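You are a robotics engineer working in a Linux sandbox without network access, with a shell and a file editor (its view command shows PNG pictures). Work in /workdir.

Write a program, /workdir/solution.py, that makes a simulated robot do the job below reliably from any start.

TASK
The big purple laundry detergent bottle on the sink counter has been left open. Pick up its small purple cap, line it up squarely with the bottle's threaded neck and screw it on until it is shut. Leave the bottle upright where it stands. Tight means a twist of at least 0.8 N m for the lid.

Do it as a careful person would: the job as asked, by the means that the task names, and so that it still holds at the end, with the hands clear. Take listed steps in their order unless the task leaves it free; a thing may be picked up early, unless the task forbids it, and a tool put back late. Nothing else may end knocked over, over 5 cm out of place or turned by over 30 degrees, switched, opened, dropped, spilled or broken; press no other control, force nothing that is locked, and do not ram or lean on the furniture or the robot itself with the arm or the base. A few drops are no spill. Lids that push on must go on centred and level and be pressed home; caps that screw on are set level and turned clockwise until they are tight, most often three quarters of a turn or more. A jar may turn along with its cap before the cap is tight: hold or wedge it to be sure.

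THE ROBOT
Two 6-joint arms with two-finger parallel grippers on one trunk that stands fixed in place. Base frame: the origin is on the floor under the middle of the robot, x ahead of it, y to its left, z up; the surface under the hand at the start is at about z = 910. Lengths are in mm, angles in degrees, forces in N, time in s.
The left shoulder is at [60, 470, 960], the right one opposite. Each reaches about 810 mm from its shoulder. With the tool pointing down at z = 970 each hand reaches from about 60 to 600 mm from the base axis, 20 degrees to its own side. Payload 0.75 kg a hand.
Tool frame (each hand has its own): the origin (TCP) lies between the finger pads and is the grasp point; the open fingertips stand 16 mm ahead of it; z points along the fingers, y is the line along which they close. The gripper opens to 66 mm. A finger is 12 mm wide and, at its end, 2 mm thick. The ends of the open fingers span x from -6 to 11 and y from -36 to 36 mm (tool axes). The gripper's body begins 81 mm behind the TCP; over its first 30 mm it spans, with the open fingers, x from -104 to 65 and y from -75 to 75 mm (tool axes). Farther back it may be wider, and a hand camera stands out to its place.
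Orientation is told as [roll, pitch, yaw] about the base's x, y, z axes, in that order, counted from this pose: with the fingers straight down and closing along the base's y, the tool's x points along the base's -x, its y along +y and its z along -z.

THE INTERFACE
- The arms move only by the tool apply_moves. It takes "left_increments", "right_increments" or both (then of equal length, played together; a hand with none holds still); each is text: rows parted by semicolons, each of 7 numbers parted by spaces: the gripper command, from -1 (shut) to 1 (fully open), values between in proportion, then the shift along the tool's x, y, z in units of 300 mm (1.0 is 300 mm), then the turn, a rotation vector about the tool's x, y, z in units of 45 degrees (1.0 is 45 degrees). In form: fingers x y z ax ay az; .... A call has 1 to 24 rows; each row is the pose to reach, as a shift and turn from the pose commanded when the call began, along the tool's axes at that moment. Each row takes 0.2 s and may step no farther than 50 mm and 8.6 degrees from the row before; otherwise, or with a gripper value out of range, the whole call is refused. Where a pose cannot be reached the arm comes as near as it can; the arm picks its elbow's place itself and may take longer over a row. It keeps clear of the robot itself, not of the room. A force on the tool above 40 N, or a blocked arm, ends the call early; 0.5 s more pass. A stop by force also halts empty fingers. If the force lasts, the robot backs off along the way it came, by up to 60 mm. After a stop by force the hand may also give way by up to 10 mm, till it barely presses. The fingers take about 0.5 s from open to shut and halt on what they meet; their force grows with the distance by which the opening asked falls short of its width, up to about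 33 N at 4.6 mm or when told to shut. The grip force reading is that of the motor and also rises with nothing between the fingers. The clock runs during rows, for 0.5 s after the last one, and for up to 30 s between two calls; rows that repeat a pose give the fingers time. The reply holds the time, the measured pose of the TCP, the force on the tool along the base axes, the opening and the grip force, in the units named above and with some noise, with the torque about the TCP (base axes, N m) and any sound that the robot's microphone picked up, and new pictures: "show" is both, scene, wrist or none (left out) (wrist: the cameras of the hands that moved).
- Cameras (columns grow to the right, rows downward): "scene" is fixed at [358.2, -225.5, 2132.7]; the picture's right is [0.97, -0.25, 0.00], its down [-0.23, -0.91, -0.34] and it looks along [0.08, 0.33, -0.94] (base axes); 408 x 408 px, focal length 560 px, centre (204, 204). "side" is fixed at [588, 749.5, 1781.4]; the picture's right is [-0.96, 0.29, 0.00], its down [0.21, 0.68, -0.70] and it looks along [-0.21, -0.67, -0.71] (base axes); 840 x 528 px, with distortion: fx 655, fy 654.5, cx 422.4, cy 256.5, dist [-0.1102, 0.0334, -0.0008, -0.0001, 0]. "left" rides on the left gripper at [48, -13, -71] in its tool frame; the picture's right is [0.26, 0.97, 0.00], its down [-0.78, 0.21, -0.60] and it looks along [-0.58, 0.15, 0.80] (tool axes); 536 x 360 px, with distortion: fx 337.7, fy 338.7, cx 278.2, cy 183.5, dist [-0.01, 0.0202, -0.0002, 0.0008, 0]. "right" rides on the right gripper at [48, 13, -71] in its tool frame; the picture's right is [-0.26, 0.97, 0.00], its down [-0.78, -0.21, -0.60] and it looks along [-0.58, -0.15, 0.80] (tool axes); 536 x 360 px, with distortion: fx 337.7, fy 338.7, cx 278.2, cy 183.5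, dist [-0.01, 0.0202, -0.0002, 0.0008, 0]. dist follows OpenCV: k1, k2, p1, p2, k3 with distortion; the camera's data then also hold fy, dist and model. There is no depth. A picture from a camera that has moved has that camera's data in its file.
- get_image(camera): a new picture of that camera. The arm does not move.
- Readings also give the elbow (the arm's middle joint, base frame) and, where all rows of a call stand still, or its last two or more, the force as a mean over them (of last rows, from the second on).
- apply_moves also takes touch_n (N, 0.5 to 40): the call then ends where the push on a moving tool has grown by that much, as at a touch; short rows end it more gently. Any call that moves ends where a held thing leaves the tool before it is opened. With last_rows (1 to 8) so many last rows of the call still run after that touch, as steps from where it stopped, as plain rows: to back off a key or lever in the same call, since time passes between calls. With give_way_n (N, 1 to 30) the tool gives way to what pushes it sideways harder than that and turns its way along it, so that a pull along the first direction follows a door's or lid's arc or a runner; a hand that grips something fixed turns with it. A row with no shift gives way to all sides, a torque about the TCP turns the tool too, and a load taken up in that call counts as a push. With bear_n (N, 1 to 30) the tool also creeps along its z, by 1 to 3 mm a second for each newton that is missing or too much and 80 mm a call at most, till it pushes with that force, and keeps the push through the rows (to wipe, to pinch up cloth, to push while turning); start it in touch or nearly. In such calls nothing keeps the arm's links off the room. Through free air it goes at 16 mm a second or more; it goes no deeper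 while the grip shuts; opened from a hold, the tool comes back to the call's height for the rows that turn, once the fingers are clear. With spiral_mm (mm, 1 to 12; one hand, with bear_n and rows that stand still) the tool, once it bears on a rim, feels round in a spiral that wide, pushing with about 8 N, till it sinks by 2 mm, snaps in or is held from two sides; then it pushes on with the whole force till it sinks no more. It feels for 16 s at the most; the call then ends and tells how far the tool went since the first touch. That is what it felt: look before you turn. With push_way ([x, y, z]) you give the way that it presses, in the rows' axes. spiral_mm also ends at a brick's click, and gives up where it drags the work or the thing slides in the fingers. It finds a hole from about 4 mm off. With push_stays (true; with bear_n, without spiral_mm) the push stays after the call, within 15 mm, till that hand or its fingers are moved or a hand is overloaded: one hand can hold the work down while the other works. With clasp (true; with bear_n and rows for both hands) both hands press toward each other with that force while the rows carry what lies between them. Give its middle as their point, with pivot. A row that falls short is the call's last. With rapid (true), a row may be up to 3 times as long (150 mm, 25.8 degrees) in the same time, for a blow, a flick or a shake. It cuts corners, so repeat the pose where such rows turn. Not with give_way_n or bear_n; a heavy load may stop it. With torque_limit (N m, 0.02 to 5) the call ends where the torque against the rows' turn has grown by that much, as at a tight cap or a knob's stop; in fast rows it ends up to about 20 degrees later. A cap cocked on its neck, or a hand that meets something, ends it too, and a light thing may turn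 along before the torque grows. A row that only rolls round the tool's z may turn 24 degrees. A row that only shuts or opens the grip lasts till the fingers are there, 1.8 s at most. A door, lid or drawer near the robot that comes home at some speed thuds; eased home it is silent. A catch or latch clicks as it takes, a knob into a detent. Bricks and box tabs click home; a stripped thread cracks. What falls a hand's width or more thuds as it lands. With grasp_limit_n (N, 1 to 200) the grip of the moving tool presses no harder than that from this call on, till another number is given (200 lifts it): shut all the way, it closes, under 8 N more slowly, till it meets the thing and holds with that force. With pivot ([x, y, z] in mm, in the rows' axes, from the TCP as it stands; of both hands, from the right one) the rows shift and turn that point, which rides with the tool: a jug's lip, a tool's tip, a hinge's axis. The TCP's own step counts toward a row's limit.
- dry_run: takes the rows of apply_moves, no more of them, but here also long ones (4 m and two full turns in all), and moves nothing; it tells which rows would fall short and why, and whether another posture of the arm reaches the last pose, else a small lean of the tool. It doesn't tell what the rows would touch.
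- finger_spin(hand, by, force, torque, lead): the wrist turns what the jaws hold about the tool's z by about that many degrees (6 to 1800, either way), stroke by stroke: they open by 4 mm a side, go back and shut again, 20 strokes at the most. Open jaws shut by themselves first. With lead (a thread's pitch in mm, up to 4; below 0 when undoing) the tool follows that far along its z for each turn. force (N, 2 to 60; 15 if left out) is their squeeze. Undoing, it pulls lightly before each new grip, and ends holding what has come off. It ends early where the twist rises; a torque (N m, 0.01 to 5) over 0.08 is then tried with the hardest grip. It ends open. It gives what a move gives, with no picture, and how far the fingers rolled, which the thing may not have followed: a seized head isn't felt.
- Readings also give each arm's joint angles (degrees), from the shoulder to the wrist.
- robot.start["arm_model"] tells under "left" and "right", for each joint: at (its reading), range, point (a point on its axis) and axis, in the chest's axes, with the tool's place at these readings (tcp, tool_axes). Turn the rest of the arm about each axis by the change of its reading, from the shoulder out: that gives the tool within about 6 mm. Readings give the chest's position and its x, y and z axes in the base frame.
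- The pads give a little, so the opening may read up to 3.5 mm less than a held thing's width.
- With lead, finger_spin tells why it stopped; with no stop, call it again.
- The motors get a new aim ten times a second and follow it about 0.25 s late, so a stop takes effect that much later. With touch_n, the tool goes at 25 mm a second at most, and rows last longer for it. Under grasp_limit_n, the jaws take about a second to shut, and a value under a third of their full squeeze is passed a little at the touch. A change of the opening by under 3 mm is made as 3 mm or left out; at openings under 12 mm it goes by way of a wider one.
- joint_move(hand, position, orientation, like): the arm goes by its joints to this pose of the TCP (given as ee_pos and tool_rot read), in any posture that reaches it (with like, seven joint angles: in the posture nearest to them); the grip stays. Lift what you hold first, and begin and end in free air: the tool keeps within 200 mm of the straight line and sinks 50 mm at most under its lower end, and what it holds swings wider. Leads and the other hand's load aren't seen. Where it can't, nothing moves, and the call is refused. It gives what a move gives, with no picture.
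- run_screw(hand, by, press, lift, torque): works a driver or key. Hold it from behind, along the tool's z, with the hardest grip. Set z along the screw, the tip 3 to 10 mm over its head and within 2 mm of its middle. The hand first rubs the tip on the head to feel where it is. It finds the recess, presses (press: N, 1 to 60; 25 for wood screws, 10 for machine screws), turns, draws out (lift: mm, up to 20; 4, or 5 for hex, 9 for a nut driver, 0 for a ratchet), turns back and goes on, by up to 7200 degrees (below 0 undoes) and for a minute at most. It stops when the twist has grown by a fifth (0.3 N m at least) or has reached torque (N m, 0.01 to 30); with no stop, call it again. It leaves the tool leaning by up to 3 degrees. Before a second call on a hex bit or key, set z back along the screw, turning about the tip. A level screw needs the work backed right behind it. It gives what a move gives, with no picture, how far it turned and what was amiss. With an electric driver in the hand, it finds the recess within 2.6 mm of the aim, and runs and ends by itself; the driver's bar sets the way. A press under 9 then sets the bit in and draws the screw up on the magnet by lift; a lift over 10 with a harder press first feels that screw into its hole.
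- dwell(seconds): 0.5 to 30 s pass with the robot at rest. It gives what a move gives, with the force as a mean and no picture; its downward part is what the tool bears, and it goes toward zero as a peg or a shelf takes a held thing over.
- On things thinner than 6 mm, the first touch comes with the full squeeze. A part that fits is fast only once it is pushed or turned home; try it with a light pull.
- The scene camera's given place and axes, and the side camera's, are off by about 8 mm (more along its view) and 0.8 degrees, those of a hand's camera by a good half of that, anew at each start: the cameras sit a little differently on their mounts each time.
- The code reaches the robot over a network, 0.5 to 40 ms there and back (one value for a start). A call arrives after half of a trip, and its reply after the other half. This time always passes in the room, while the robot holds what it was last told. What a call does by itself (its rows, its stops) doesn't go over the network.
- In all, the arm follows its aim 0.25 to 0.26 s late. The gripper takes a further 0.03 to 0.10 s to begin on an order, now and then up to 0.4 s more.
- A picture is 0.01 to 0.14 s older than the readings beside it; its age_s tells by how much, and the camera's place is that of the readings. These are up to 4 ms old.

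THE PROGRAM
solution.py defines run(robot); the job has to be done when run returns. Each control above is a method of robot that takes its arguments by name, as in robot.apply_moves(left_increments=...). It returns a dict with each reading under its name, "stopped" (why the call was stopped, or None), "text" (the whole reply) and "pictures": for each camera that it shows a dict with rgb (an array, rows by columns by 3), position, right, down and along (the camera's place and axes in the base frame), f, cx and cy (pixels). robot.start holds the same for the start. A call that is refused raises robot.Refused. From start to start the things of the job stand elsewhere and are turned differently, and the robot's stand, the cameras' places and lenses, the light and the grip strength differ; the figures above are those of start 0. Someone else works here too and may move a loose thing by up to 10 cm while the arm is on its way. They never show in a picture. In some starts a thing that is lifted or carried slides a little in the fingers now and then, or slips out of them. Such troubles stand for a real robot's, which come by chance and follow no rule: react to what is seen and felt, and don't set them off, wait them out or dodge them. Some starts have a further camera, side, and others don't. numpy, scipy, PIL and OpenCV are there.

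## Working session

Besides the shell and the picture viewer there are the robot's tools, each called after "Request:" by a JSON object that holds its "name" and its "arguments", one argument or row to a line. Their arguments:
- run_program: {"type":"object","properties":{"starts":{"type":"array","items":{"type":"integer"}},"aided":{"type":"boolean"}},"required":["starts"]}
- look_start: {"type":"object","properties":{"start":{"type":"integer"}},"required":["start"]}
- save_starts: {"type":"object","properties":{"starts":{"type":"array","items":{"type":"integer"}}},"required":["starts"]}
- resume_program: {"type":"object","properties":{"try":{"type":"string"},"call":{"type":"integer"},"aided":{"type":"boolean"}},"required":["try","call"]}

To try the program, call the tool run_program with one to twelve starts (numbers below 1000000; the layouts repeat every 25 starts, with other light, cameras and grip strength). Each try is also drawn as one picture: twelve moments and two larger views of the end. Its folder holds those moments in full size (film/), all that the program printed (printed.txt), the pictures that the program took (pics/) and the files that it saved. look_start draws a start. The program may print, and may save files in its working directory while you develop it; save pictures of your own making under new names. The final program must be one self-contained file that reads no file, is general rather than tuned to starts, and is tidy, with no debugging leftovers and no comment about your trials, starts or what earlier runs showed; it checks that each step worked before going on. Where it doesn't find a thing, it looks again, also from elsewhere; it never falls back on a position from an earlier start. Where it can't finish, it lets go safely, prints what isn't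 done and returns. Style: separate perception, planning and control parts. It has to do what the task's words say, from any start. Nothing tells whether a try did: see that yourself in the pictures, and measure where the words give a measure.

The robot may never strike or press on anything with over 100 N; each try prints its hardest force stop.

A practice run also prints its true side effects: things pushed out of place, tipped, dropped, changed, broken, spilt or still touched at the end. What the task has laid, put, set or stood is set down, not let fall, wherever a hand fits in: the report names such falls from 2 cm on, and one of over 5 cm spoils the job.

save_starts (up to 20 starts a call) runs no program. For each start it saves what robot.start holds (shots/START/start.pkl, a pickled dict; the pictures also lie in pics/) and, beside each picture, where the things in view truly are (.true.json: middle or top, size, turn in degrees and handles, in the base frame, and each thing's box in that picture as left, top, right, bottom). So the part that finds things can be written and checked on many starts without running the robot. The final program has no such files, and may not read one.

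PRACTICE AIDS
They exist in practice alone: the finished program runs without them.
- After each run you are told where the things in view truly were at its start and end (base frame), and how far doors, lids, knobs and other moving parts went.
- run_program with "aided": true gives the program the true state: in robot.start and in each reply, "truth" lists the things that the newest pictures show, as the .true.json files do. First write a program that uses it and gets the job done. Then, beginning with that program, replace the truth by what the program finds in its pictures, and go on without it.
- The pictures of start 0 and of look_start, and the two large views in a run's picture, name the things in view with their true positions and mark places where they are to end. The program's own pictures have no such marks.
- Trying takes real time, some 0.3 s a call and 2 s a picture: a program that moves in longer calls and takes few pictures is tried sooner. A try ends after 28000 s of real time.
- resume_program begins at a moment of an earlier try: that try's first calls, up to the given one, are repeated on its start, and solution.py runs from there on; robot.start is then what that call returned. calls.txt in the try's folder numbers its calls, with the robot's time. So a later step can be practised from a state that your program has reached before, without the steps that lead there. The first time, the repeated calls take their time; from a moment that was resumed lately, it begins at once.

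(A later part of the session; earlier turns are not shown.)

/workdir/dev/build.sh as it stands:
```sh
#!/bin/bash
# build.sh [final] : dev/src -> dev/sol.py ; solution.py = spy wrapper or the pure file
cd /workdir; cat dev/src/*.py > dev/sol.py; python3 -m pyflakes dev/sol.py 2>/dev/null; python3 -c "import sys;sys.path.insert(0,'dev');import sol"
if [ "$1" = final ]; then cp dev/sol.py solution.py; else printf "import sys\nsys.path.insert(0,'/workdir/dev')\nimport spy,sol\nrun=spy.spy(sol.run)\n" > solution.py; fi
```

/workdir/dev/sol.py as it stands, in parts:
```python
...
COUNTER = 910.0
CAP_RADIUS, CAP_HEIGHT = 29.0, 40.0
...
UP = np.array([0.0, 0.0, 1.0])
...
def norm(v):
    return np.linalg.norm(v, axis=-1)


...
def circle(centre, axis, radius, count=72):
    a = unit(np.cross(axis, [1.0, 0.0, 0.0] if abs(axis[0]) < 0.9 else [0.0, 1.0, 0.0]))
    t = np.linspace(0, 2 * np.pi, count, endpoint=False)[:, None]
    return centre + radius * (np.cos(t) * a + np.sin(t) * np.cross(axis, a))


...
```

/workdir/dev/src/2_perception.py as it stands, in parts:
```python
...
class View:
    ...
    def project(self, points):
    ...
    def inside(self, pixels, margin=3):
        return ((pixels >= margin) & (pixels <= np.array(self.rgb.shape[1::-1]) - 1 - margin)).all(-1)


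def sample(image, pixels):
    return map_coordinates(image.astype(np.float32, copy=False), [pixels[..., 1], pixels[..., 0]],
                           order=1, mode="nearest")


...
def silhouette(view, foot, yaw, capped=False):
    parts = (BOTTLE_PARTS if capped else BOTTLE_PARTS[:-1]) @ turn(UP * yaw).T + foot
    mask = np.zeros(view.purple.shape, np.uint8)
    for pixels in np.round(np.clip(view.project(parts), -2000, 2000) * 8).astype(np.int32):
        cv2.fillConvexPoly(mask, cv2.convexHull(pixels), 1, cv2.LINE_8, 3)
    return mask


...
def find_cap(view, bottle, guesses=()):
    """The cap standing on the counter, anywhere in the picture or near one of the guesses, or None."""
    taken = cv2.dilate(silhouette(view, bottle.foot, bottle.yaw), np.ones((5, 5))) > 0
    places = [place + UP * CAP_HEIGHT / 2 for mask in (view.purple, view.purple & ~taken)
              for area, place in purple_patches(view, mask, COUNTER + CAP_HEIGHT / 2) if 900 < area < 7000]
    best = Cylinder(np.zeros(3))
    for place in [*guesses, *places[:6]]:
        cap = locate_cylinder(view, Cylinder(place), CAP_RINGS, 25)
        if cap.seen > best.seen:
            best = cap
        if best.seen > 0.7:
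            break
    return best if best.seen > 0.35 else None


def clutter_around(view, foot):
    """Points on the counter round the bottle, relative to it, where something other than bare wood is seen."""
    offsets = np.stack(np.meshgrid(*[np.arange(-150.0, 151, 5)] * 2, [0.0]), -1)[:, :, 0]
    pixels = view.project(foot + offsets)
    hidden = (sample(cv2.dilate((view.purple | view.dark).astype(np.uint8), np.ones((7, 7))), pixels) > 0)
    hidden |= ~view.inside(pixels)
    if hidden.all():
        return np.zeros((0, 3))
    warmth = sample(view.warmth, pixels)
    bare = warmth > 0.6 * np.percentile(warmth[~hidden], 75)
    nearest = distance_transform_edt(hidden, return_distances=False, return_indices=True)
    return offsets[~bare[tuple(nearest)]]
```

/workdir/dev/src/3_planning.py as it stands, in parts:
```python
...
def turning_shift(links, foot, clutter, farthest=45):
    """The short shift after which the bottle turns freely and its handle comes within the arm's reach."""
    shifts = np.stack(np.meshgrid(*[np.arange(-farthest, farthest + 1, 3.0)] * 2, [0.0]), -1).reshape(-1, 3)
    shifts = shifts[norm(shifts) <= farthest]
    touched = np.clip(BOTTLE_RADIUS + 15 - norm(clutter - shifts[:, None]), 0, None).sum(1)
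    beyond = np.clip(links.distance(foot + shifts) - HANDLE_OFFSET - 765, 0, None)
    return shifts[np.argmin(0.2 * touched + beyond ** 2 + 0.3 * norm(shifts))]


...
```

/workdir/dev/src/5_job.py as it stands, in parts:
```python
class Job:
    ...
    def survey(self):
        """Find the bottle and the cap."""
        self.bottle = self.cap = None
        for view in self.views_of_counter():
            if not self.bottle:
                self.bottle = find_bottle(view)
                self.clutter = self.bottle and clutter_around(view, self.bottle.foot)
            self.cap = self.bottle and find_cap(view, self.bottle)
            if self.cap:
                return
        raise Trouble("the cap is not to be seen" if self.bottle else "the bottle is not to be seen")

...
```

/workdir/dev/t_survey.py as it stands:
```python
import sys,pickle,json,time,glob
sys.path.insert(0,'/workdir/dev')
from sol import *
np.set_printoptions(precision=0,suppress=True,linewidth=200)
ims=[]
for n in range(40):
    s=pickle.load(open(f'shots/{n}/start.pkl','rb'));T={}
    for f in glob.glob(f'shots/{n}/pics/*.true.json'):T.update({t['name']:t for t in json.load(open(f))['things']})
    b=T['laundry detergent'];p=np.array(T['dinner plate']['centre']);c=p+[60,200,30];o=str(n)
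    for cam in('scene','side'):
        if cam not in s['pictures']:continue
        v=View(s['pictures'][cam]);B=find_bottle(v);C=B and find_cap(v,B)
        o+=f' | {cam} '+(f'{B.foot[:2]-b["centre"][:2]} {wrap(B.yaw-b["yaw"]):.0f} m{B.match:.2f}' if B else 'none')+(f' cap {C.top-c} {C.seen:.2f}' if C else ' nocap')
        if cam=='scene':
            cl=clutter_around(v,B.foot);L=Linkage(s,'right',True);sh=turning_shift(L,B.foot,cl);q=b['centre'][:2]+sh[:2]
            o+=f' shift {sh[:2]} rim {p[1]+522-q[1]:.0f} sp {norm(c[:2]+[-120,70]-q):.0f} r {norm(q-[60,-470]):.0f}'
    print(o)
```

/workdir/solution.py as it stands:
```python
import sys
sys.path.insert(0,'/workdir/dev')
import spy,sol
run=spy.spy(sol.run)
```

```bash
cd /workdir; python3 - <<'E'
import re
p='dev/src/2_perception.py';s=open(p).read()
s=s.replace('''def clutter_around(view, foot):
    """Points on the counter round the bottle, relative to it, where something other than bare wood is seen."""
    offsets = np.stack(np.meshgrid(*[np.arange(-150.0, 151, 5)] * 2, [0.0]), -1)[:, :, 0]
    pixels = view.project(foot + offsets)
    hidden = (sample(cv2.dilate((view.purple | view.dark).astype(np.uint8), np.ones((7, 7))), pixels) > 0)
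    hidden |= ~view.inside(pixels)
''','''def clutter_around(view, bottle):
    """Points on the counter round the bottle, relative to it, where something other than bare wood is seen."""
    offsets = np.stack(np.meshgrid(*[np.arange(-150.0, 151, 5)] * 2, [0.0]), -1)[:, :, 0]
    pixels = view.project(bottle.foot + offsets)
    taken = cv2.dilate(silhouette(view, bottle.foot, bottle.yaw) | view.purple, np.ones((9, 9)))
    hidden = (sample(taken, pixels) > 0) | ~view.inside(pixels)
''')
s=s.replace('''    return best if best.seen > 0.35 else None
''','''    if best.seen < 0.35:
        return None
    sight = best.top - view.origin
    if norm(sight) > 400:
        best.top = view.origin + sight * (COUNTER + CAP_HEIGHT - view.origin[2]) / sight[2]
    return best
''')
open(p,'w').write(s)
p='dev/src/5_job.py';s=open(p).read()
s=s.replace("clutter_around(view, self.bottle.foot)","clutter_around(view, self.bottle)")
open(p,'w').write(s)
p='dev/t_survey.py';s=open(p).read()
s=s.replace("clutter_around(v,B.foot)","clutter_around(v,B)").replace("for cam in('scene','side')","for cam in('scene',)").replace("    print(o)","    print(o)\n    im=v.rgb[:,:,::-1].copy()\n    for u in v.project(B.foot+cl).astype(int):cv2.circle(im,tuple(u),0,(0,0,255))\n    cv2.polylines(im,[v.project(circle(B.foot+sh,UP,83)).astype(np.int32)],1,(0,255,0));c=v.project(B.foot).astype(int);ims.append(cv2.copyMakeBorder(im,90,90,90,90,0)[c[1]:c[1]+180,c[0]:c[0]+180])\ncv2.imwrite('dev/m0.png',np.vstack([np.hstack(ims[k:k+8]) for k in range(0,40,8)]))")
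open(p,'w').write(s)
E
bash dev/build.sh; python3 dev/t_survey.py | sed 's/| scene.*cap/cap/' | paste - - | cut -c1-170
```

```text
0 cap [12.  5.  0.] 1.00 shift [-15. -42.] rim 122 sp 151 r 776	1 cap [-16. -20.   0.] 1.00 shift [0. 0.] rim 146 sp 202 r 749
2 cap [-10.  -7.   0.] 1.00 shift [ 15. -42.] rim 120 sp 136 r 682	3 cap [-6.  2.  0.] 1.00 shift [-6. -6.] rim 106 sp 254 r 840
4 cap [-7. 15.  0.] 1.00 shift [-27. -36.] rim 177 sp 204 r 845	5 cap [-0.  3.  0.] 1.00 shift [-27. -36.] rim 97 sp 172 r 685
6 cap [-11.  -5.   0.] 0.94 shift [  0. -45.] rim 120 sp 271 r 812	7 cap [ 4. -6.  0.] 1.00 shift [-18. -18.] rim 170 sp 176 r 828
8 cap [15.  6.  0.] 0.98 shift [-45.   0.] rim 93 sp 180 r 734	9 cap [ 0. -9.  0.] 1.00 shift [-36. -27.] rim 182 sp 166 r 744
10 cap [  2. -11.   0.] 1.00 shift [-33.  30.] rim 92 sp 246 r 837	11 cap [6. 2. 0.] 0.98 shift [  0. -45.] rim 117 sp 152 r 590
12 cap [ 4. -3.  0.] 1.00 shift [6. 3.] rim 176 sp 154 r 777	13 cap [11. 19.  0.] 1.00 shift [-15. -42.] rim 105 sp 212 r 805
14 cap [ 3. 16.  0.] 1.00 shift [0. 0.] rim 153 sp 224 r 800	15 cap [-10.  15.   0.] 1.00 shift [-18. -21.] rim 125 sp 180 r 697
16 cap [ 3. -2.  0.] 1.00 shift [  0. -45.] rim 107 sp 219 r 811	17 cap [12. -2.  0.] 1.00 shift [-27. -36.] rim 100 sp 259 r 845
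18 cap [-13.  24.   0.] 1.00 shift [-15. -42.] rim 91 sp 201 r 838	19 cap [-6. 20.  0.] 1.00 shift [-15. -42.] rim 89 sp 237 r 830
20 cap [ 25. -12.   0.] 1.00 shift [  0. -45.] rim 115 sp 140 r 685	21 cap [  2. -13.   0.] 1.00 shift [-15. -21.] rim 126 sp 177 r 841
22 cap [ 3. -9.  0.] 1.00 shift [-36. -27.] rim 95 sp 184 r 780	23 cap [ -5. -12.   0.] 0.99 shift [-21. -39.] rim 128 sp 207 r 758
24 cap [-1. 16.  0.] 1.00 shift [-45.   0.] rim 133 sp 246 r 862	25 cap [4. 4. 0.] 1.00 shift [ 15. -42.] rim 122 sp 168 r 794
26 cap [-10.  -8.   0.] 1.00 shift [0. 0.] rim 146 sp 202 r 749	27 cap [-3. 12.  0.] 1.00 shift [-27. -36.] rim 114 sp 138 r 665
28 cap [-4. 16.  0.] 1.00 shift [-12. -24.] rim 124 sp 239 r 822	29 cap [-7. -1.  0.] 1.00 shift [-27. -36.] rim 177 sp 204 r 845
30 cap [-12.   2.   0.] 1.00 shift [-27. -36.] rim 97 sp 172 r 685	31 cap [1. 1. 0.] 0.93 shift [  0. -45.] rim 120 sp 271 r 812
32 cap [7. 5. 0.] 1.00 shift [-21. -24.] rim 176 sp 171 r 821	33 cap [ 25. -17.   0.] 1.00 shift [-36. -27.] rim 120 sp 162 r 718
34 cap [-20.  -1.   0.] 1.00 shift [-42. -15.] rim 170 sp 166 r 749	35 cap [-6. -1.  0.] 0.90 shift [0. 0.] rim 122 sp 256 r 835
36 cap [-5. 14.  0.] 1.00 shift [-15. -42.] rim 114 sp 148 r 582	37 cap [-12.  -9.   0.] 1.00 shift [0. 0.] rim 179 sp 147 r 771
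38 cap [10.  8.  0.] 1.00 shift [  0. -45.] rim 108 sp 221 r 812	39 cap [-10.  -4.   0.] 1.00 shift [0. 0.] rim 153 sp 224 r 800
```

View /workdir/dev/m0.png

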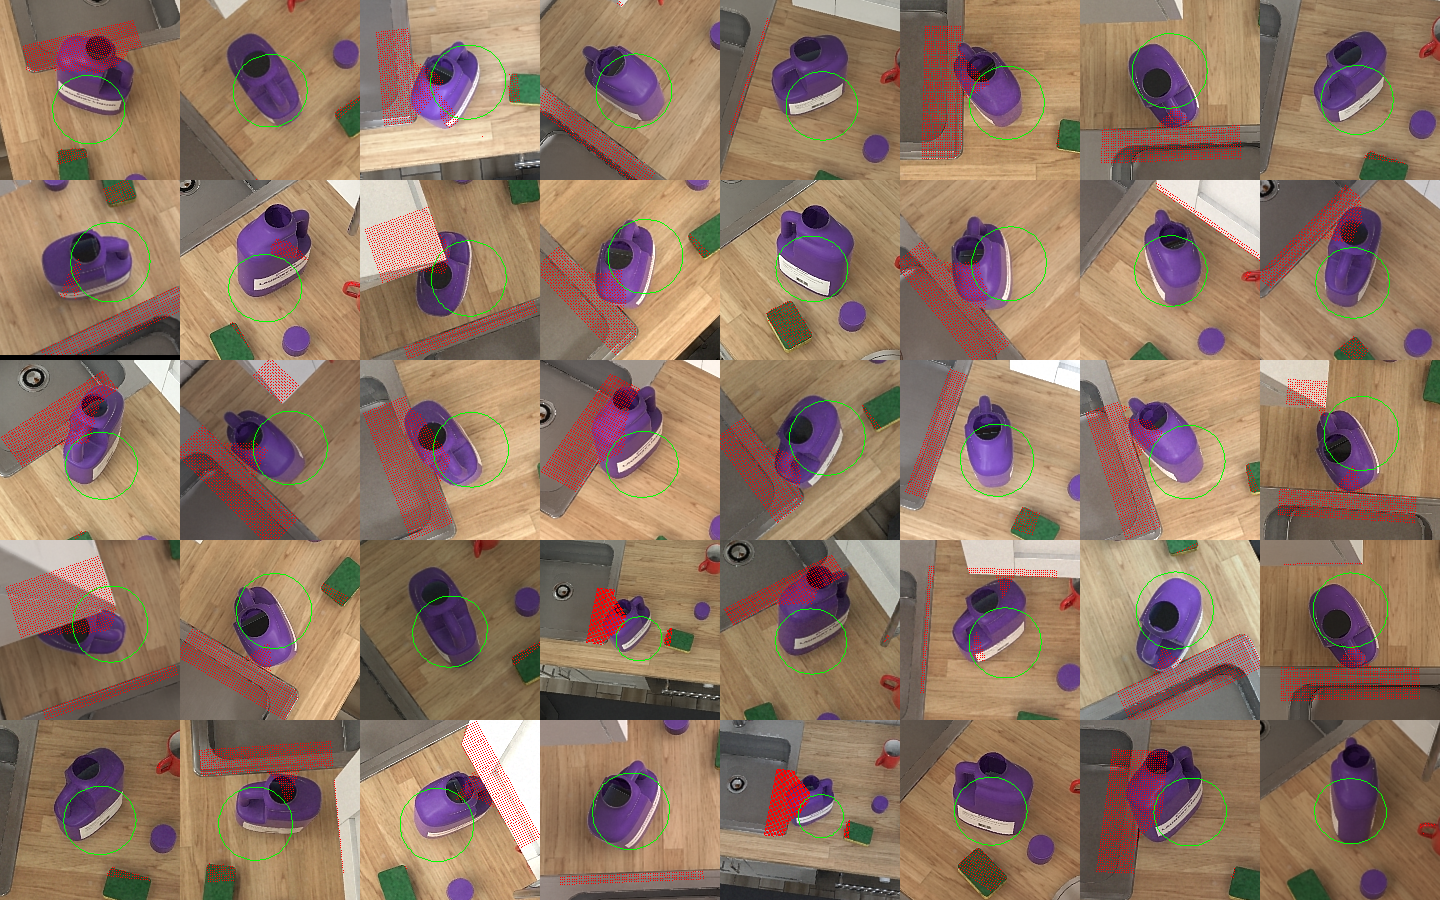

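```bash
cd /workdir; python3 - <<'E'
p='dev/src/2_perception.py';s=open(p).read()
s=s.replace('''    warmth = sample(view.warmth, pixels)
    bare = warmth > 0.6 * np.percentile(warmth[~hidden], 75)
''','''    warmth, bright = sample(view.warmth, pixels), sample(view.bright, pixels)
    bare = warmth >= 0.6 * np.percentile(warmth[~hidden], 75)
    hidden |= ~bare & (bright > 0.95 * np.median(bright[bare]))
''')
s=s.replace('''where something other than bare wood is seen."""''','''where something other than bare wood is seen.

    What the bottle or a white cupboard hides is taken to be like the nearest point in sight.
    """''')
open(p,'w').write(s)
p='dev/src/3_planning.py';s=open(p).read()
s=s.replace('''    return shifts[np.argmin(0.2 * touched + beyond ** 2 + 0.3 * norm(shifts))]''','''    return shifts[np.argmin(np.sqrt(touched) + 0.2 * beyond ** 2 + 0.1 * norm(shifts))]''')
open(p,'w').write(s)
E
bash dev/build.sh; python3 dev/t_survey.py | sed 's/| scene.*shift//' | paste - - - - | cut -c1-170
```

```text
0  [-15. -42.] rim 122 sp 151 r 776	1  [0. 0.] rim 146 sp 202 r 749	2  [ 15. -42.] rim 120 sp 136 r 682	3  [-6. -6.] rim 106 sp 254 r 840
4  [-27. -36.] rim 177 sp 204 r 845	5  [-27. -36.] rim 97 sp 172 r 685	6  [  0. -45.] rim 120 sp 271 r 812	7  [-18. -18.] rim 170 sp 176 r 828
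8  [-45.   0.] rim 93 sp 180 r 734	9  [-36. -27.] rim 182 sp 166 r 744	10  [-36.  27.] rim 95 sp 242 r 833	11  [  0. -45.] rim 117 sp 152 r 590
12  [9. 0.] rim 179 sp 155 r 777	13  [-15. -42.] rim 105 sp 212 r 805	14  [0. 0.] rim 153 sp 224 r 800	15  [-18. -21.] rim 125 sp 180 r 697
16  [  0. -45.] rim 107 sp 219 r 811	17  [-27. -36.] rim 100 sp 259 r 845	18  [-27. -36.] rim 85 sp 199 r 837	19  [-27. -36.] rim 83 sp 233 r 827
20  [  0. -45.] rim 115 sp 140 r 685	21  [-15. -21.] rim 126 sp 177 r 841	22  [-36. -27.] rim 95 sp 184 r 780	23  [-15. -42.] rim 131 sp 210 r 760
24  [-27. -36.] rim 169 sp 247 r 846	25  [ 15. -42.] rim 122 sp 168 r 794	26  [0. 0.] rim 146 sp 202 r 749	27  [-27. -36.] rim 114 sp 138 r 665
28  [-12. -24.] rim 124 sp 239 r 822	29  [-27. -36.] rim 177 sp 204 r 845	30  [-27. -36.] rim 97 sp 172 r 685	31  [  0. -45.] rim 120 sp 271 r 812
32  [-21. -24.] rim 176 sp 171 r 821	33  [-36. -27.] rim 120 sp 162 r 718	34  [-33.   0.] rim 155 sp 181 r 767	35  [0. 0.] rim 122 sp 256 r 835
36  [-15. -42.] rim 114 sp 148 r 582	37  [3. 3.] rim 176 sp 151 r 775	38  [  0. -45.] rim 108 sp 221 r 812	39  [0. 0.] rim 153 sp 224 r 800
```

Request:
{"name": "run_program", "arguments": {
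  "starts": [0,4],
  "aided": true
}}

```text
start 0: the program ran to its end; ended at 133 s after 91 calls; force stops 0; side effects: detergent/cap is still touched; picture: runs/022_start0/film.png
truly, at the start (base frame, mm): laundry detergent middle [541.0, 192.0, 1051.0], turned -33.0 degrees; dish cloth middle [530.0, -640.0, 911.0], its own corners [[709.0, -767.0, 911.0], [660.0, -471.0, 911.0], [359.0, -515.0, 911.0], [411.0, -814.0, 911.0]], 100% lying open; dinner plate middle [510.0, -250.0, 920.0], turned 90.0 degrees
truly, at the end (base frame, mm): laundry detergent middle [540.0, 193.0, 1051.0], turned -33.0 degrees; lid middle [400.0, 267.0, 1234.0], turned 123.0 degrees; sponge middle [450.0, 20.0, 926.0]; dinner plate middle [510.0, -250.0, 920.0], turned 90.0 degrees; mug middle [758.0, -66.0, 958.0], turned 130.0 degrees
truly, parts that move: tap spout turns from 0 (shut) to 60 (open) degrees: 0 at the start, 0 to 0 on the way, 0 at the end; candles drawer slides from 0 (shut) to 95 (open) mm: 0 at the start, 0 to 0 on the way, 0 at the end
EXC Trouble('the neck is not to be seen') at 91

start 4: the program ran to its end; ended at 482 s after 307 calls; force stops 0; side effects: none; picture: runs/022_start4/film.png
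truly, at the start (base frame, mm): laundry detergent middle [667.0, 181.0, 1051.0], turned 128.0 degrees; dish cloth middle [530.0, -590.0, 911.0], its own corners [[709.0, -717.0, 911.0], [660.0, -421.0, 911.0], [359.0, -465.0, 911.0], [411.0, -764.0, 911.0]], 100% lying open; dinner plate middle [510.0, -200.0, 920.0], turned 90.0 degrees; kitchen roll middle [650.0, -710.0, 1026.0], turned 90.0 degrees
truly, at the end (base frame, mm): laundry detergent middle [661.0, 181.0, 1051.0], turned 129.0 degrees; lid middle [661.0, 181.0, 1177.0], turned -132.0 degrees; dinner plate middle [510.0, -200.0, 920.0], turned 90.0 degrees; dish cloth middle [530.0, -590.0, 911.0], its own corners [[709.0, -717.0, 911.0], [660.0, -421.0, 911.0], [359.0, -465.0, 911.0], [411.0, -764.0, 911.0]], 100% lying open; tap spout middle [789.0, 595.0, 1182.0], turned to 0.0 degrees (shut 0.0, open 60.0); sponge middle [450.0, 70.0, 926.0]; kitchen roll middle [650.0, -710.0, 1026.0], turned 90.0 degrees
truly, parts that move: tap spout turns from 0 (shut) to 60 (open) degrees: 0 at the start, 0 to 0 on the way, 0 at the end; dishwasher program dial turns from 0 (shut) to 240 (open) degrees: 0 at the start, 0 to 0 on the way, 0 at the end; dishwasher power button slides from 0 (shut) to 2 (open) mm: -0 at the start, -0 to -0 on the way, -0 at the end; candles drawer slides from 0 (shut) to 95 (open) mm: 0 at the start, 0 to 0 on the way, 0 at the end; tap lever turns from 0 (shut) to 40 (open) degrees: 0 at the start, 0 to 0 on the way, 0 at the end
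```

```bash
cd /workdir; grep -E "^(v|T|!|==)" runs/022_start0/out.txt | cut -c1-170; echo; grep -E "^(v|T|!|==)" runs/022_start4/out.txt | cut -c1-170
```

```text
== 0 survey
T 1 lau [541, 192, 1051] y-33 t0 
v 1 bottle [552.4 202.1 910. ] yaw -30 match 0.77 err[11.4 10.1  0. ] 3
v 1 scene cap [591.3 -37.2 900.5] moved[  7.3   6.1 -49.5] tilt[-0. -0.] seen 1.00 
== 1 prepare
v mount [ 1.  -0.3  0.2] seen 0.94
v mount [ 0.4  1.3 -5.5] seen 0.92
== 15 pick_cap
T 19 lau [541, 192, 1051] y-33 t0 lid [570, -50, 930] y90 t0 rel 123
v 19 right cap [568.8 -43.5 941.7] moved[-13.1   1.2  -8.3] tilt[-0. -0.] seen 0.93 err[-1.2  6.5 -8.3]
v 21 right cap [566.2 -43.8 943.6] moved[-2.6 -0.3  1.9] tilt[-0. -0.] seen 0.78 err[-3.8  6.2 -6.4]
v 27 right cap [566.3 -43.8 944.4] moved[0.1 0.1 0.7] tilt[ 0. -0.] seen 0.53 err[-3.7  6.2 -5.6]
v 27 right cap [566.3 -43.8 944.4] moved[11.   7.5 -5.6] tilt[ 0. -0.] seen 0.54 err[-3.7  6.2 -5.6]
v 27 right cap [566.3 -43.8 944.4] moved[11.   7.5 -5.6] tilt[ 0. -0.] seen 0.54 err[-3.7  6.2 -5.6]
== 31 pass_cap
T 36 lau [541, 192, 1051] y-33 t0 lid [411, -75, 1216] y101 t6 rel 134
v 37 left cap [ 423.7  -75.7 1238.5] moved[13.2 -8.7  1.9] tilt[-4.6 -4.5] seen 0.83 err[12.7 -0.7  2.5]
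T 43 lau [541, 192, 1051] y-33 t0 lid [412, -74, 1215] y101 t6 rel 134
v 43 left cap [ 421.   -73.8 1238.6] moved[-2.7  1.9  0.1] tilt[-4.  -4.9] seen 0.77 err[9.  0.2 3.6]
v 48 left cap [ 421.4  -73.5 1237.7] moved[ 0.4  0.2 -0.9] tilt[-3.7 -5.5] seen 0.63 err[9.4 0.5 2.7]
== 58 seat_cap
T 60 lau [541, 192, 1051] y-33 t0 lid [331, 31, 1262] y98 t10 rel 131
v 60 bottle [535.9 195.3 906. ] yaw -30 match 0.73 err[-5.1  3.3 -4. ] 3
v 60 bottle [535.9 195.3 906. ] yaw -34 match 0.73 err[-5.1  3.3 -4. ] -1
== 61 find_neck
T 63 lau [541, 192, 1051] y-33 t0 lid [421, 258, 1238] y123 t18 rel 156
v 63 left cap [ 437.2  258.4 1257.7] moved[16.4 -6.  -3.1] tilt[16. -9.] seen 0.80 err[16.2  0.4 -0.3]
v 63 left neck [ 553.1  194.9 1162.1] moved[17.2 -0.4  0.1] tilt[ 0. -0.] seen 1.00 err[12.1  2.9  0.1]
T 65 lau [541, 192, 1051] y-33 t0 lid [479, 226, 1220] y124 t17 rel 157
v 65 left cap [ 494.5  227.7 1240.1] moved[ 1.6 -1.  -2.5] tilt[15.4 -7.1] seen 0.75 err[15.5  1.7  0.1]
v 65 left neck [ 551.2  195.8 1163.2] moved[-1.9  0.9  1.1] tilt[-0. -0.] seen 1.00 err[10.2  3.8  1.2]
== 65 line_up [ 551.2  195.8 1234.2]
T 72 lau [541, 192, 1051] y-33 t0 lid [541, 191, 1214] y125 t3 rel 158
v 72 left cap [ 552.5  193.7 1236.6] moved[ 2.2 -1.  -4.5] tilt[ 3.3 -2.3] seen 0.71 err[11.5  2.7  2.6]
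v 73 right neck [ 537.3  197.5 1159.3] moved[1.4 2.2 1.3] tilt[-0.  0.] seen 0.98 err[-3.7  5.5 -2.7]
v 73 right cap [ 542.1  201.9 1232. ] moved[ 3.4  6.5 -0.6] tilt[ 0. -0.] seen 0.78 err[ 1.1 10.9 -2. ]
T 79 lau [541, 192, 1051] y-33 t0 lid [541, 189, 1217] y125 t0 rel 158
v 79 left cap [ 552.2  192.2 1240. ] moved[ 0.4 -0.1  0.2] tilt[ 0.7 -0.4] seen 0.67 err[11.2  3.2  3. ]
T 80 lau [541, 192, 1051] y-33 t0 lid [541, 189, 1217] y125 t1 rel 158
v 80 right neck [ 537.5  197.6 1159.4] moved[1.6 2.3 1.4] tilt[-0.  0.] seen 0.97 err[-3.5  5.6 -2.6]
v 80 right cap [ 542.7  200.4 1235.8] moved[ 5.6  5.6 -0.6] tilt[-0.  0.] seen 0.72 err[ 1.7 11.4 -1.2]
T 85 lau [541, 192, 1051] y-33 t0 lid [541, 192, 1218] y125 t1 rel 158
v 85 left cap [ 552.2  196.  1241.8] moved[0.2 0.  0.1] tilt[0.8 0.7] seen 0.65 err[11.2  4.   3.8]
T 86 lau [541, 192, 1051] y-33 t0 lid [541, 192, 1219] y125 t1 rel 158
v 86 right neck [ 537.9  197.1 1160.4] moved[2.  1.9 2.4] tilt[-0.  0.] seen 0.97 err[-3.1  5.1 -1.6]
v 86 right cap [ 541.1  201.3 1237.8] moved[ 3.4  3.6 -1.7] tilt[-0.  0.] seen 0.69 err[ 0.1  9.3 -1.2]
== 86 slip_on [ 551.7  195.6 1234.2]
== 89 find_neck
T 91 lau [540, 193, 1051] y-33 t0 lid [400, 267, 1234] y123 t28 rel 156
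v 91 left cap [ 418.3  265.6 1253.1] moved[-1.3  0.4 -6.1] tilt[ 23.9 -13.2] seen 0.72 err[18.3 -1.4 -0.9]
v 91 left neck [ 494.8  221.3 1165.6] moved[-41.1  26.    3.6] tilt[-0.  0.] seen 0.35 err[-45.2  28.3   3.6]
Traceback (most recent call last):
== end 91 real 223s

== 0 survey
T 1 lau [667, 181, 1051] y128 t0 
v 1 bottle [660.9 195.  910. ] yaw 135 match 0.80 err[-6.1 14.   0. ] 7
v 1 scene cap [575.7  13.5 900.9] moved[ 10.5  -0.7 -49.1] tilt[-0. -0.] seen 1.00 
== 1 prepare
v mount [-1.   2.8  3.1] seen 0.97
v mount [-1.7  0.3 -2.9] seen 0.92
== 15 pick_cap
T 18 lau [667, 181, 1051] y128 t0 lid [570, 0, 930] y90 t0 rel -38
v 18 right cap [574.5   1.7 946.1] moved[ 11.3 -12.8  -3.9] tilt[-0. -0.] seen 0.93 err[ 4.5  1.7 -3.9]
v 20 right cap [567.1  11.2 955.1] moved[-7.4  9.5  9. ] tilt[-0. -0.] seen 0.83 err[-2.9 11.2  5.1]
v 26 right cap [566.2  11.  955.6] moved[-0.9 -0.2  0.5] tilt[-0.  0.] seen 0.55 err[-3.8 11.   5.6]
v 26 right cap [566.2  11.  955.6] moved[1.1 1.4 5.6] tilt[-0.  0.] seen 0.53 err[-3.8 11.   5.6]
== 29 pass_cap
T 34 lau [667, 181, 1051] y128 t0 lid [412, -75, 1215] y96 t1 rel -32
v 35 left cap [ 408.7  -77.1 1236.4] moved[-1.7 -6.7  0.8] tilt[-1.   0.5] seen 0.72 err[-3.3 -2.1  1.4]
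T 39 lau [667, 181, 1051] y128 t0 lid [411, -75, 1215] y96 t1 rel -32
v 39 left cap [ 406.8  -76.  1238.2] moved[-1.9  1.1  1.8] tilt[-0.6  0.4] seen 0.64 err[-4.2 -1.   3.2]
T 44 lau [667, 181, 1051] y128 t0 lid [411, -75, 1216] y96 t1 rel -32
v 44 left cap [ 406.4  -75.  1238.9] moved[-0.3  0.9  0.6] tilt[-0.6  0.2] seen 0.51 err[-4.6 -0.   2.9]
== 54 seat_cap
T 56 lau [667, 181, 1051] y128 t0 lid [344, 43, 1267] y95 t18 rel -33
v 56 bottle [661.1 185.8 913. ] yaw 130 match 0.69 err[-5.9  4.8  3. ] 2
v 56 bottle [661.1 185.8 913. ] yaw 130 match 0.69 err[-5.9  4.8  3. ] 2
== 57 find_neck
T 59 lau [667, 181, 1051] y128 t0 lid [541, 241, 1245] y125 t21 rel -3
v 59 left cap [ 545.   239.4 1265.5] moved[ 6.9 -4.2  3.3] tilt[19.3 -8.5] seen 0.64 err[ 4.  -1.6  0.5]
v 59 left neck [ 665.   181.4 1164.2] moved[ 3.9 -4.4  2.2] tilt[ 0. -0.] seen 1.00 err[-2.   0.4  2.2]
T 61 lau [667, 181, 1051] y128 t0 lid [600, 216, 1218] y126 t18 rel -2
v 61 left cap [ 602.9  214.5 1239.2] moved[ 0.1 -0.   0. ] tilt[16.4 -7.1] seen 0.70 err[ 2.9 -1.5  1.2]
v 61 left neck [ 664.   182.  1164.7] moved[-1.   0.6  0.5] tilt[ 0. -0.] seen 0.96 err[-3.   1.   2.7]
== 61 line_up [ 664.   182.  1235.7]
T 70 lau [667, 181, 1051] y128 t0 lid [666, 180, 1220] y127 t0 rel -1
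v 70 left cap [ 663.5  181.2 1243.9] moved[ 0.3 -0.   0.3] tilt[ 0.5 -0. ] seen 0.66 err[-2.5  1.2  3.9]
v 71 right neck [ 666.9  189.7 1165.8] moved[5.8 3.9 0.8] tilt[ 0. -0.] seen 0.98 err[-0.1  8.7  3.8]
v 71 right cap [ 669.9  192.3 1246.2] moved[3.6 3.4 1.1] tilt[0. 0.] seen 0.53 err[ 3.9 12.3  6.2]
T 73 lau [667, 181, 1051] y128 t0 lid [666, 181, 1219] y127 t1 rel -1
v 73 left cap [ 663.7  181.3 1242.7] moved[0. 0. 0.] tilt[-0.3 -1. ] seen 0.63 err[-2.3  0.3  3.7]
v 74 right neck [ 667.   188.9 1166. ] moved[5.9 3.2 1. ] tilt[-0.  0.] seen 0.97 err[0.  7.9 4. ]
v 74 right cap [ 672.1  193.6 1245.9] moved[5.8 5.2 1.8] tilt[-0.  0.] seen 0.47 err[ 6.1 12.6  6.9]
T 80 lau [667, 181, 1051] y128 t0 lid [668, 180, 1220] y127 t1 rel -1
v 80 left cap [ 664.7  181.1 1243.3] moved[ 0.1 -0.   0.1] tilt[0. 0.] seen 0.68 err[-3.3  1.1  3.3]
v 81 right neck [ 667.9  189.3 1166.3] moved[6.8 3.6 1.3] tilt[ 0. -0.] seen 0.97 err[0.9 8.3 4.3]
v 81 right cap [ 673.   192.2 1246.5] moved[4.8 3.6 1.4] tilt[0. 0.] seen 0.53 err[ 5.  12.2  6.5]
== 81 slip_on [ 664.1  182.  1235.7]
== 83 start_thread
v shift [-27. -36.   0.] clutter 114
T 92 lau [642, 148, 1051] y128 t0 lid [642, 148, 1179] y101 t0 rel -27
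v 92 bottle [635.5 151.3 912. ] yaw 130 match 0.74 err[-6.5  3.3  2. ] 2
v 92 bottle [635.5 151.3 912. ] yaw 130 match 0.74 err[-6.5  3.3  2. ] 2
== 93 present_handle
== 93 stroke -257.8
v 95 left seated [ 639.6  149.5 1202.1] moved[ 1.6  2.3 -0.7] tilt[ 0. -0.] seen 0.97 err[-2.4  1.5  3.1]
T 107 lau [642, 149, 1051] y125 t0 lid [642, 149, 1178] y33 t0 rel -92
v 107 bottle [639.2 153.2 911. ] yaw 128 match 0.70 err[-2.8  4.2  1. ] 3
v 107 bottle [638.5 153.9 912. ] yaw 126 match 0.70 err[-3.5  4.9  2. ] 1
== 108 stroke -253.8
v 110 left seated [ 641.1  150.3 1201.9] moved[2.5 2.9 0.7] tilt[0. 0.] seen 0.97 err[-0.9  1.3  3.9]
T 122 lau [640, 148, 1051] y122 t0 lid [640, 148, 1178] y-38 t0 rel -160
v 122 bottle [639.2 153.2 913. ] yaw 122 match 0.70 err[-0.8  5.2  3. ] 0
v 122 bottle [639.2 153.2 912. ] yaw 124 match 0.71 err[-0.8  5.2  2. ] 2
== 123 stroke -251.9
v 125 left seated [ 638.6  149.8 1200.8] moved[ 0.9  3.5 -1.4] tilt[ 0. -0.] seen 0.96 err[-1.4  1.8  2.8]
T 138 lau [641, 148, 1051] y117 t0 lid [641, 148, 1177] y-105 t0 rel 138
v 138 bottle [642. 153. 912.] yaw 122 match 0.71 err[1. 5. 2.] 5
v 138 bottle [642. 153. 912.] yaw 120 match 0.71 err[1. 5. 2.] 3
== 139 stroke -248.1
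v 141 left seated [ 639.2  149.3 1200. ] moved[2.5 3.8 0.4] tilt[0. 0.] seen 0.97 err[-1.8  1.3  3. ]
T 152 lau [641, 150, 1051] y71 t0 lid [641, 150, 1177] y-176 t0 rel 113
v 152 bottle [632.4 145.8 911. ] yaw 74 match 0.85 err[-8.6 -4.2  1. ] 3
v 152 bottle [632.4 145.8 911. ] yaw 74 match 0.85 err[-8.6 -4.2  1. ] 3
== 153 stroke -201.9
v 155 left seated [ 639.2  152.3 1200.2] moved[0.7 3.3 1.3] tilt[ 0. -0.] seen 0.99 err[-1.8  2.3  3.2]
T 168 lau [639, 150, 1051] y1 t0 lid [639, 150, 1177] y115 t0 rel 114
v 168 bottle [634.2 152.8 914. ] yaw -2 match 0.82 err[-4.8  2.8  4. ] -3
v 168 bottle [635.7 154.1 912. ] yaw -2 match 0.82 err[-3.3  4.1  2. ] -3
== 169 stroke -125.7
v 171 left seated [ 637.4  151.4 1200.1] moved[0.3 3.  2. ] tilt[0. 0.] seen 0.97 err[-1.6  1.4  3.1]
T 182 lau [639, 148, 1051] y-69 t0 lid [639, 148, 1177] y45 t0 rel 114
v 182 bottle [636.2 150.5 914. ] yaw -66 match 0.72 err[-2.8  2.5  4. ] 3
v 182 bottle [636.2 150.5 914. ] yaw -68 match 0.72 err[-2.8  2.5  4. ] 1
== 183 stroke -59.9
v 185 left seated [ 638.1  149.3 1200.1] moved[1.6 3.  0.3] tilt[ 0. -0.] seen 0.98 err[-0.9  1.3  3.1]
T 201 lau [641, 148, 1051] y-129 t0 lid [641, 148, 1177] y-15 t0 rel 114
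v 201 bottle [648.  158.3 911. ] yaw -122 match 0.93 err[ 7.  10.3  1. ] 7
v 201 bottle [644.1 153.6 910. ] yaw -124 match 0.93 err[3.1 5.6 0. ] 5
== 202 hold_handle
v 205 bottle [640.8 148.5 914. ] yaw -124 match 0.97 err[-0.2  0.5  4. ] 5
== 210 tighten
T 225 lau [644, 148, 1051] y-126 t0 lid [644, 148, 1177] y-13 t0 rel 113
v 225 left seated [ 642.   147.7 1199.6] moved[ 3.5  1.2 -1. ] tilt[-0. -0.] seen 0.92 err[-2.  -0.3  2.6]
== 245 leave_handle
== 250 put_back
T 252 lau [643, 147, 1051] y-132 t0 lid [643, 147, 1177] y-33 t0 rel 99
v 252 bottle [650.1 146.9 911. ] yaw -130 match 0.94 err[ 7.1 -0.1  1. ] 2
v 252 bottle [653.2 149.5 912. ] yaw -128 match 0.94 err[10.2  2.5  2. ] 4
== 253 stroke -102.1
v 255 left seated [ 640.1  147.7 1199.4] moved[-1.8  2.4 -0.6] tilt[ 0. -0.] seen 0.81 err[-2.9  0.7  2.4]
T 267 lau [642, 148, 1051] y162 t0 lid [642, 148, 1177] y-99 t0 rel 99
v 267 bottle [647.5 149.9 913. ] yaw 160 match 0.75 err[5.5 1.9 3. ] -2
v 267 bottle [646.7 147.8 913. ] yaw 158 match 0.75 err[ 4.7 -0.2  3. ] -4
== 268 stroke -28.1
v 270 left seated [ 638.9  148.1 1199.3] moved[ 1.2  2.  -0.4] tilt[ 0. -0.] seen 0.97 err[-3.1  0.1  2.3]
T 288 lau [640, 145, 1051] y134 t0 lid [640, 145, 1177] y-127 t0 rel 99
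v 288 bottle [641.9 141.1 914. ] yaw 136 match 0.69 err[ 1.9 -3.9  4. ] 2
v 288 bottle [643.5 142.4 914. ] yaw 134 match 0.69 err[ 3.5 -2.6  4. ] 0
== 289 stroke -4.0
v 291 left seated [ 637.4  145.3 1198.9] moved[ 0.7  0.7 -0.2] tilt[0. 0.] seen 0.96 err[-2.6  0.3  1.9]
T 302 lau [661, 181, 1051] y129 t0 lid [661, 181, 1177] y-132 t0 rel 99
v 302 bottle [668.2 181.  913. ] yaw 130 match 0.69 err[7.2 0.  3. ] 1
v 302 bottle [668.2 181.  912. ] yaw 132 match 0.69 err[7.2 0.  2. ] 3
== 303 withdraw
== end 307 real 772s
```

```bash
cd /workdir; ls; ls dev dev/src runs | head -100; wc -l dev/src/*
```

```text
dev
pics
runs
shots
solution.py
start0
dev:
__pycache__
bt.py
bt2.pkl
bt2.py
build.sh
core.py
exp_handover1.py
fingerfit.py
fingerfit2.py
kin1.pkl
kin1.py
kin2.py
kin3.py
lib.py
ls.py
m0.png
m1.png
mont.py
mont2.py
o.sh
rec.py
sheet.py
sol.py
spy.py
src
strokes.py
t1.py
t2.py
t3.py
t4.py
t_survey.py

dev/src:
1_head.py
2_perception.py
3_planning.py
4_arm.py
5_job.py

runs:
003_start0
004_start1
004_start11
004_start12
004_start13
004_start18
004_start2
004_start3
004_start5
004_start8
004_start9
005_start12
006_start12
007_start11
008_start0
009_start0
010_start0
011_start0
012_start0
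013_start0
014_start0
015_start0
016_start0
017_start0
018_start0
019_start0
020_start0
021_start0
022_start0
022_start4
   97 dev/src/1_head.py
  315 dev/src/2_perception.py
  108 dev/src/3_planning.py
  174 dev/src/4_arm.py
  390 dev/src/5_job.py
 1084 total
```

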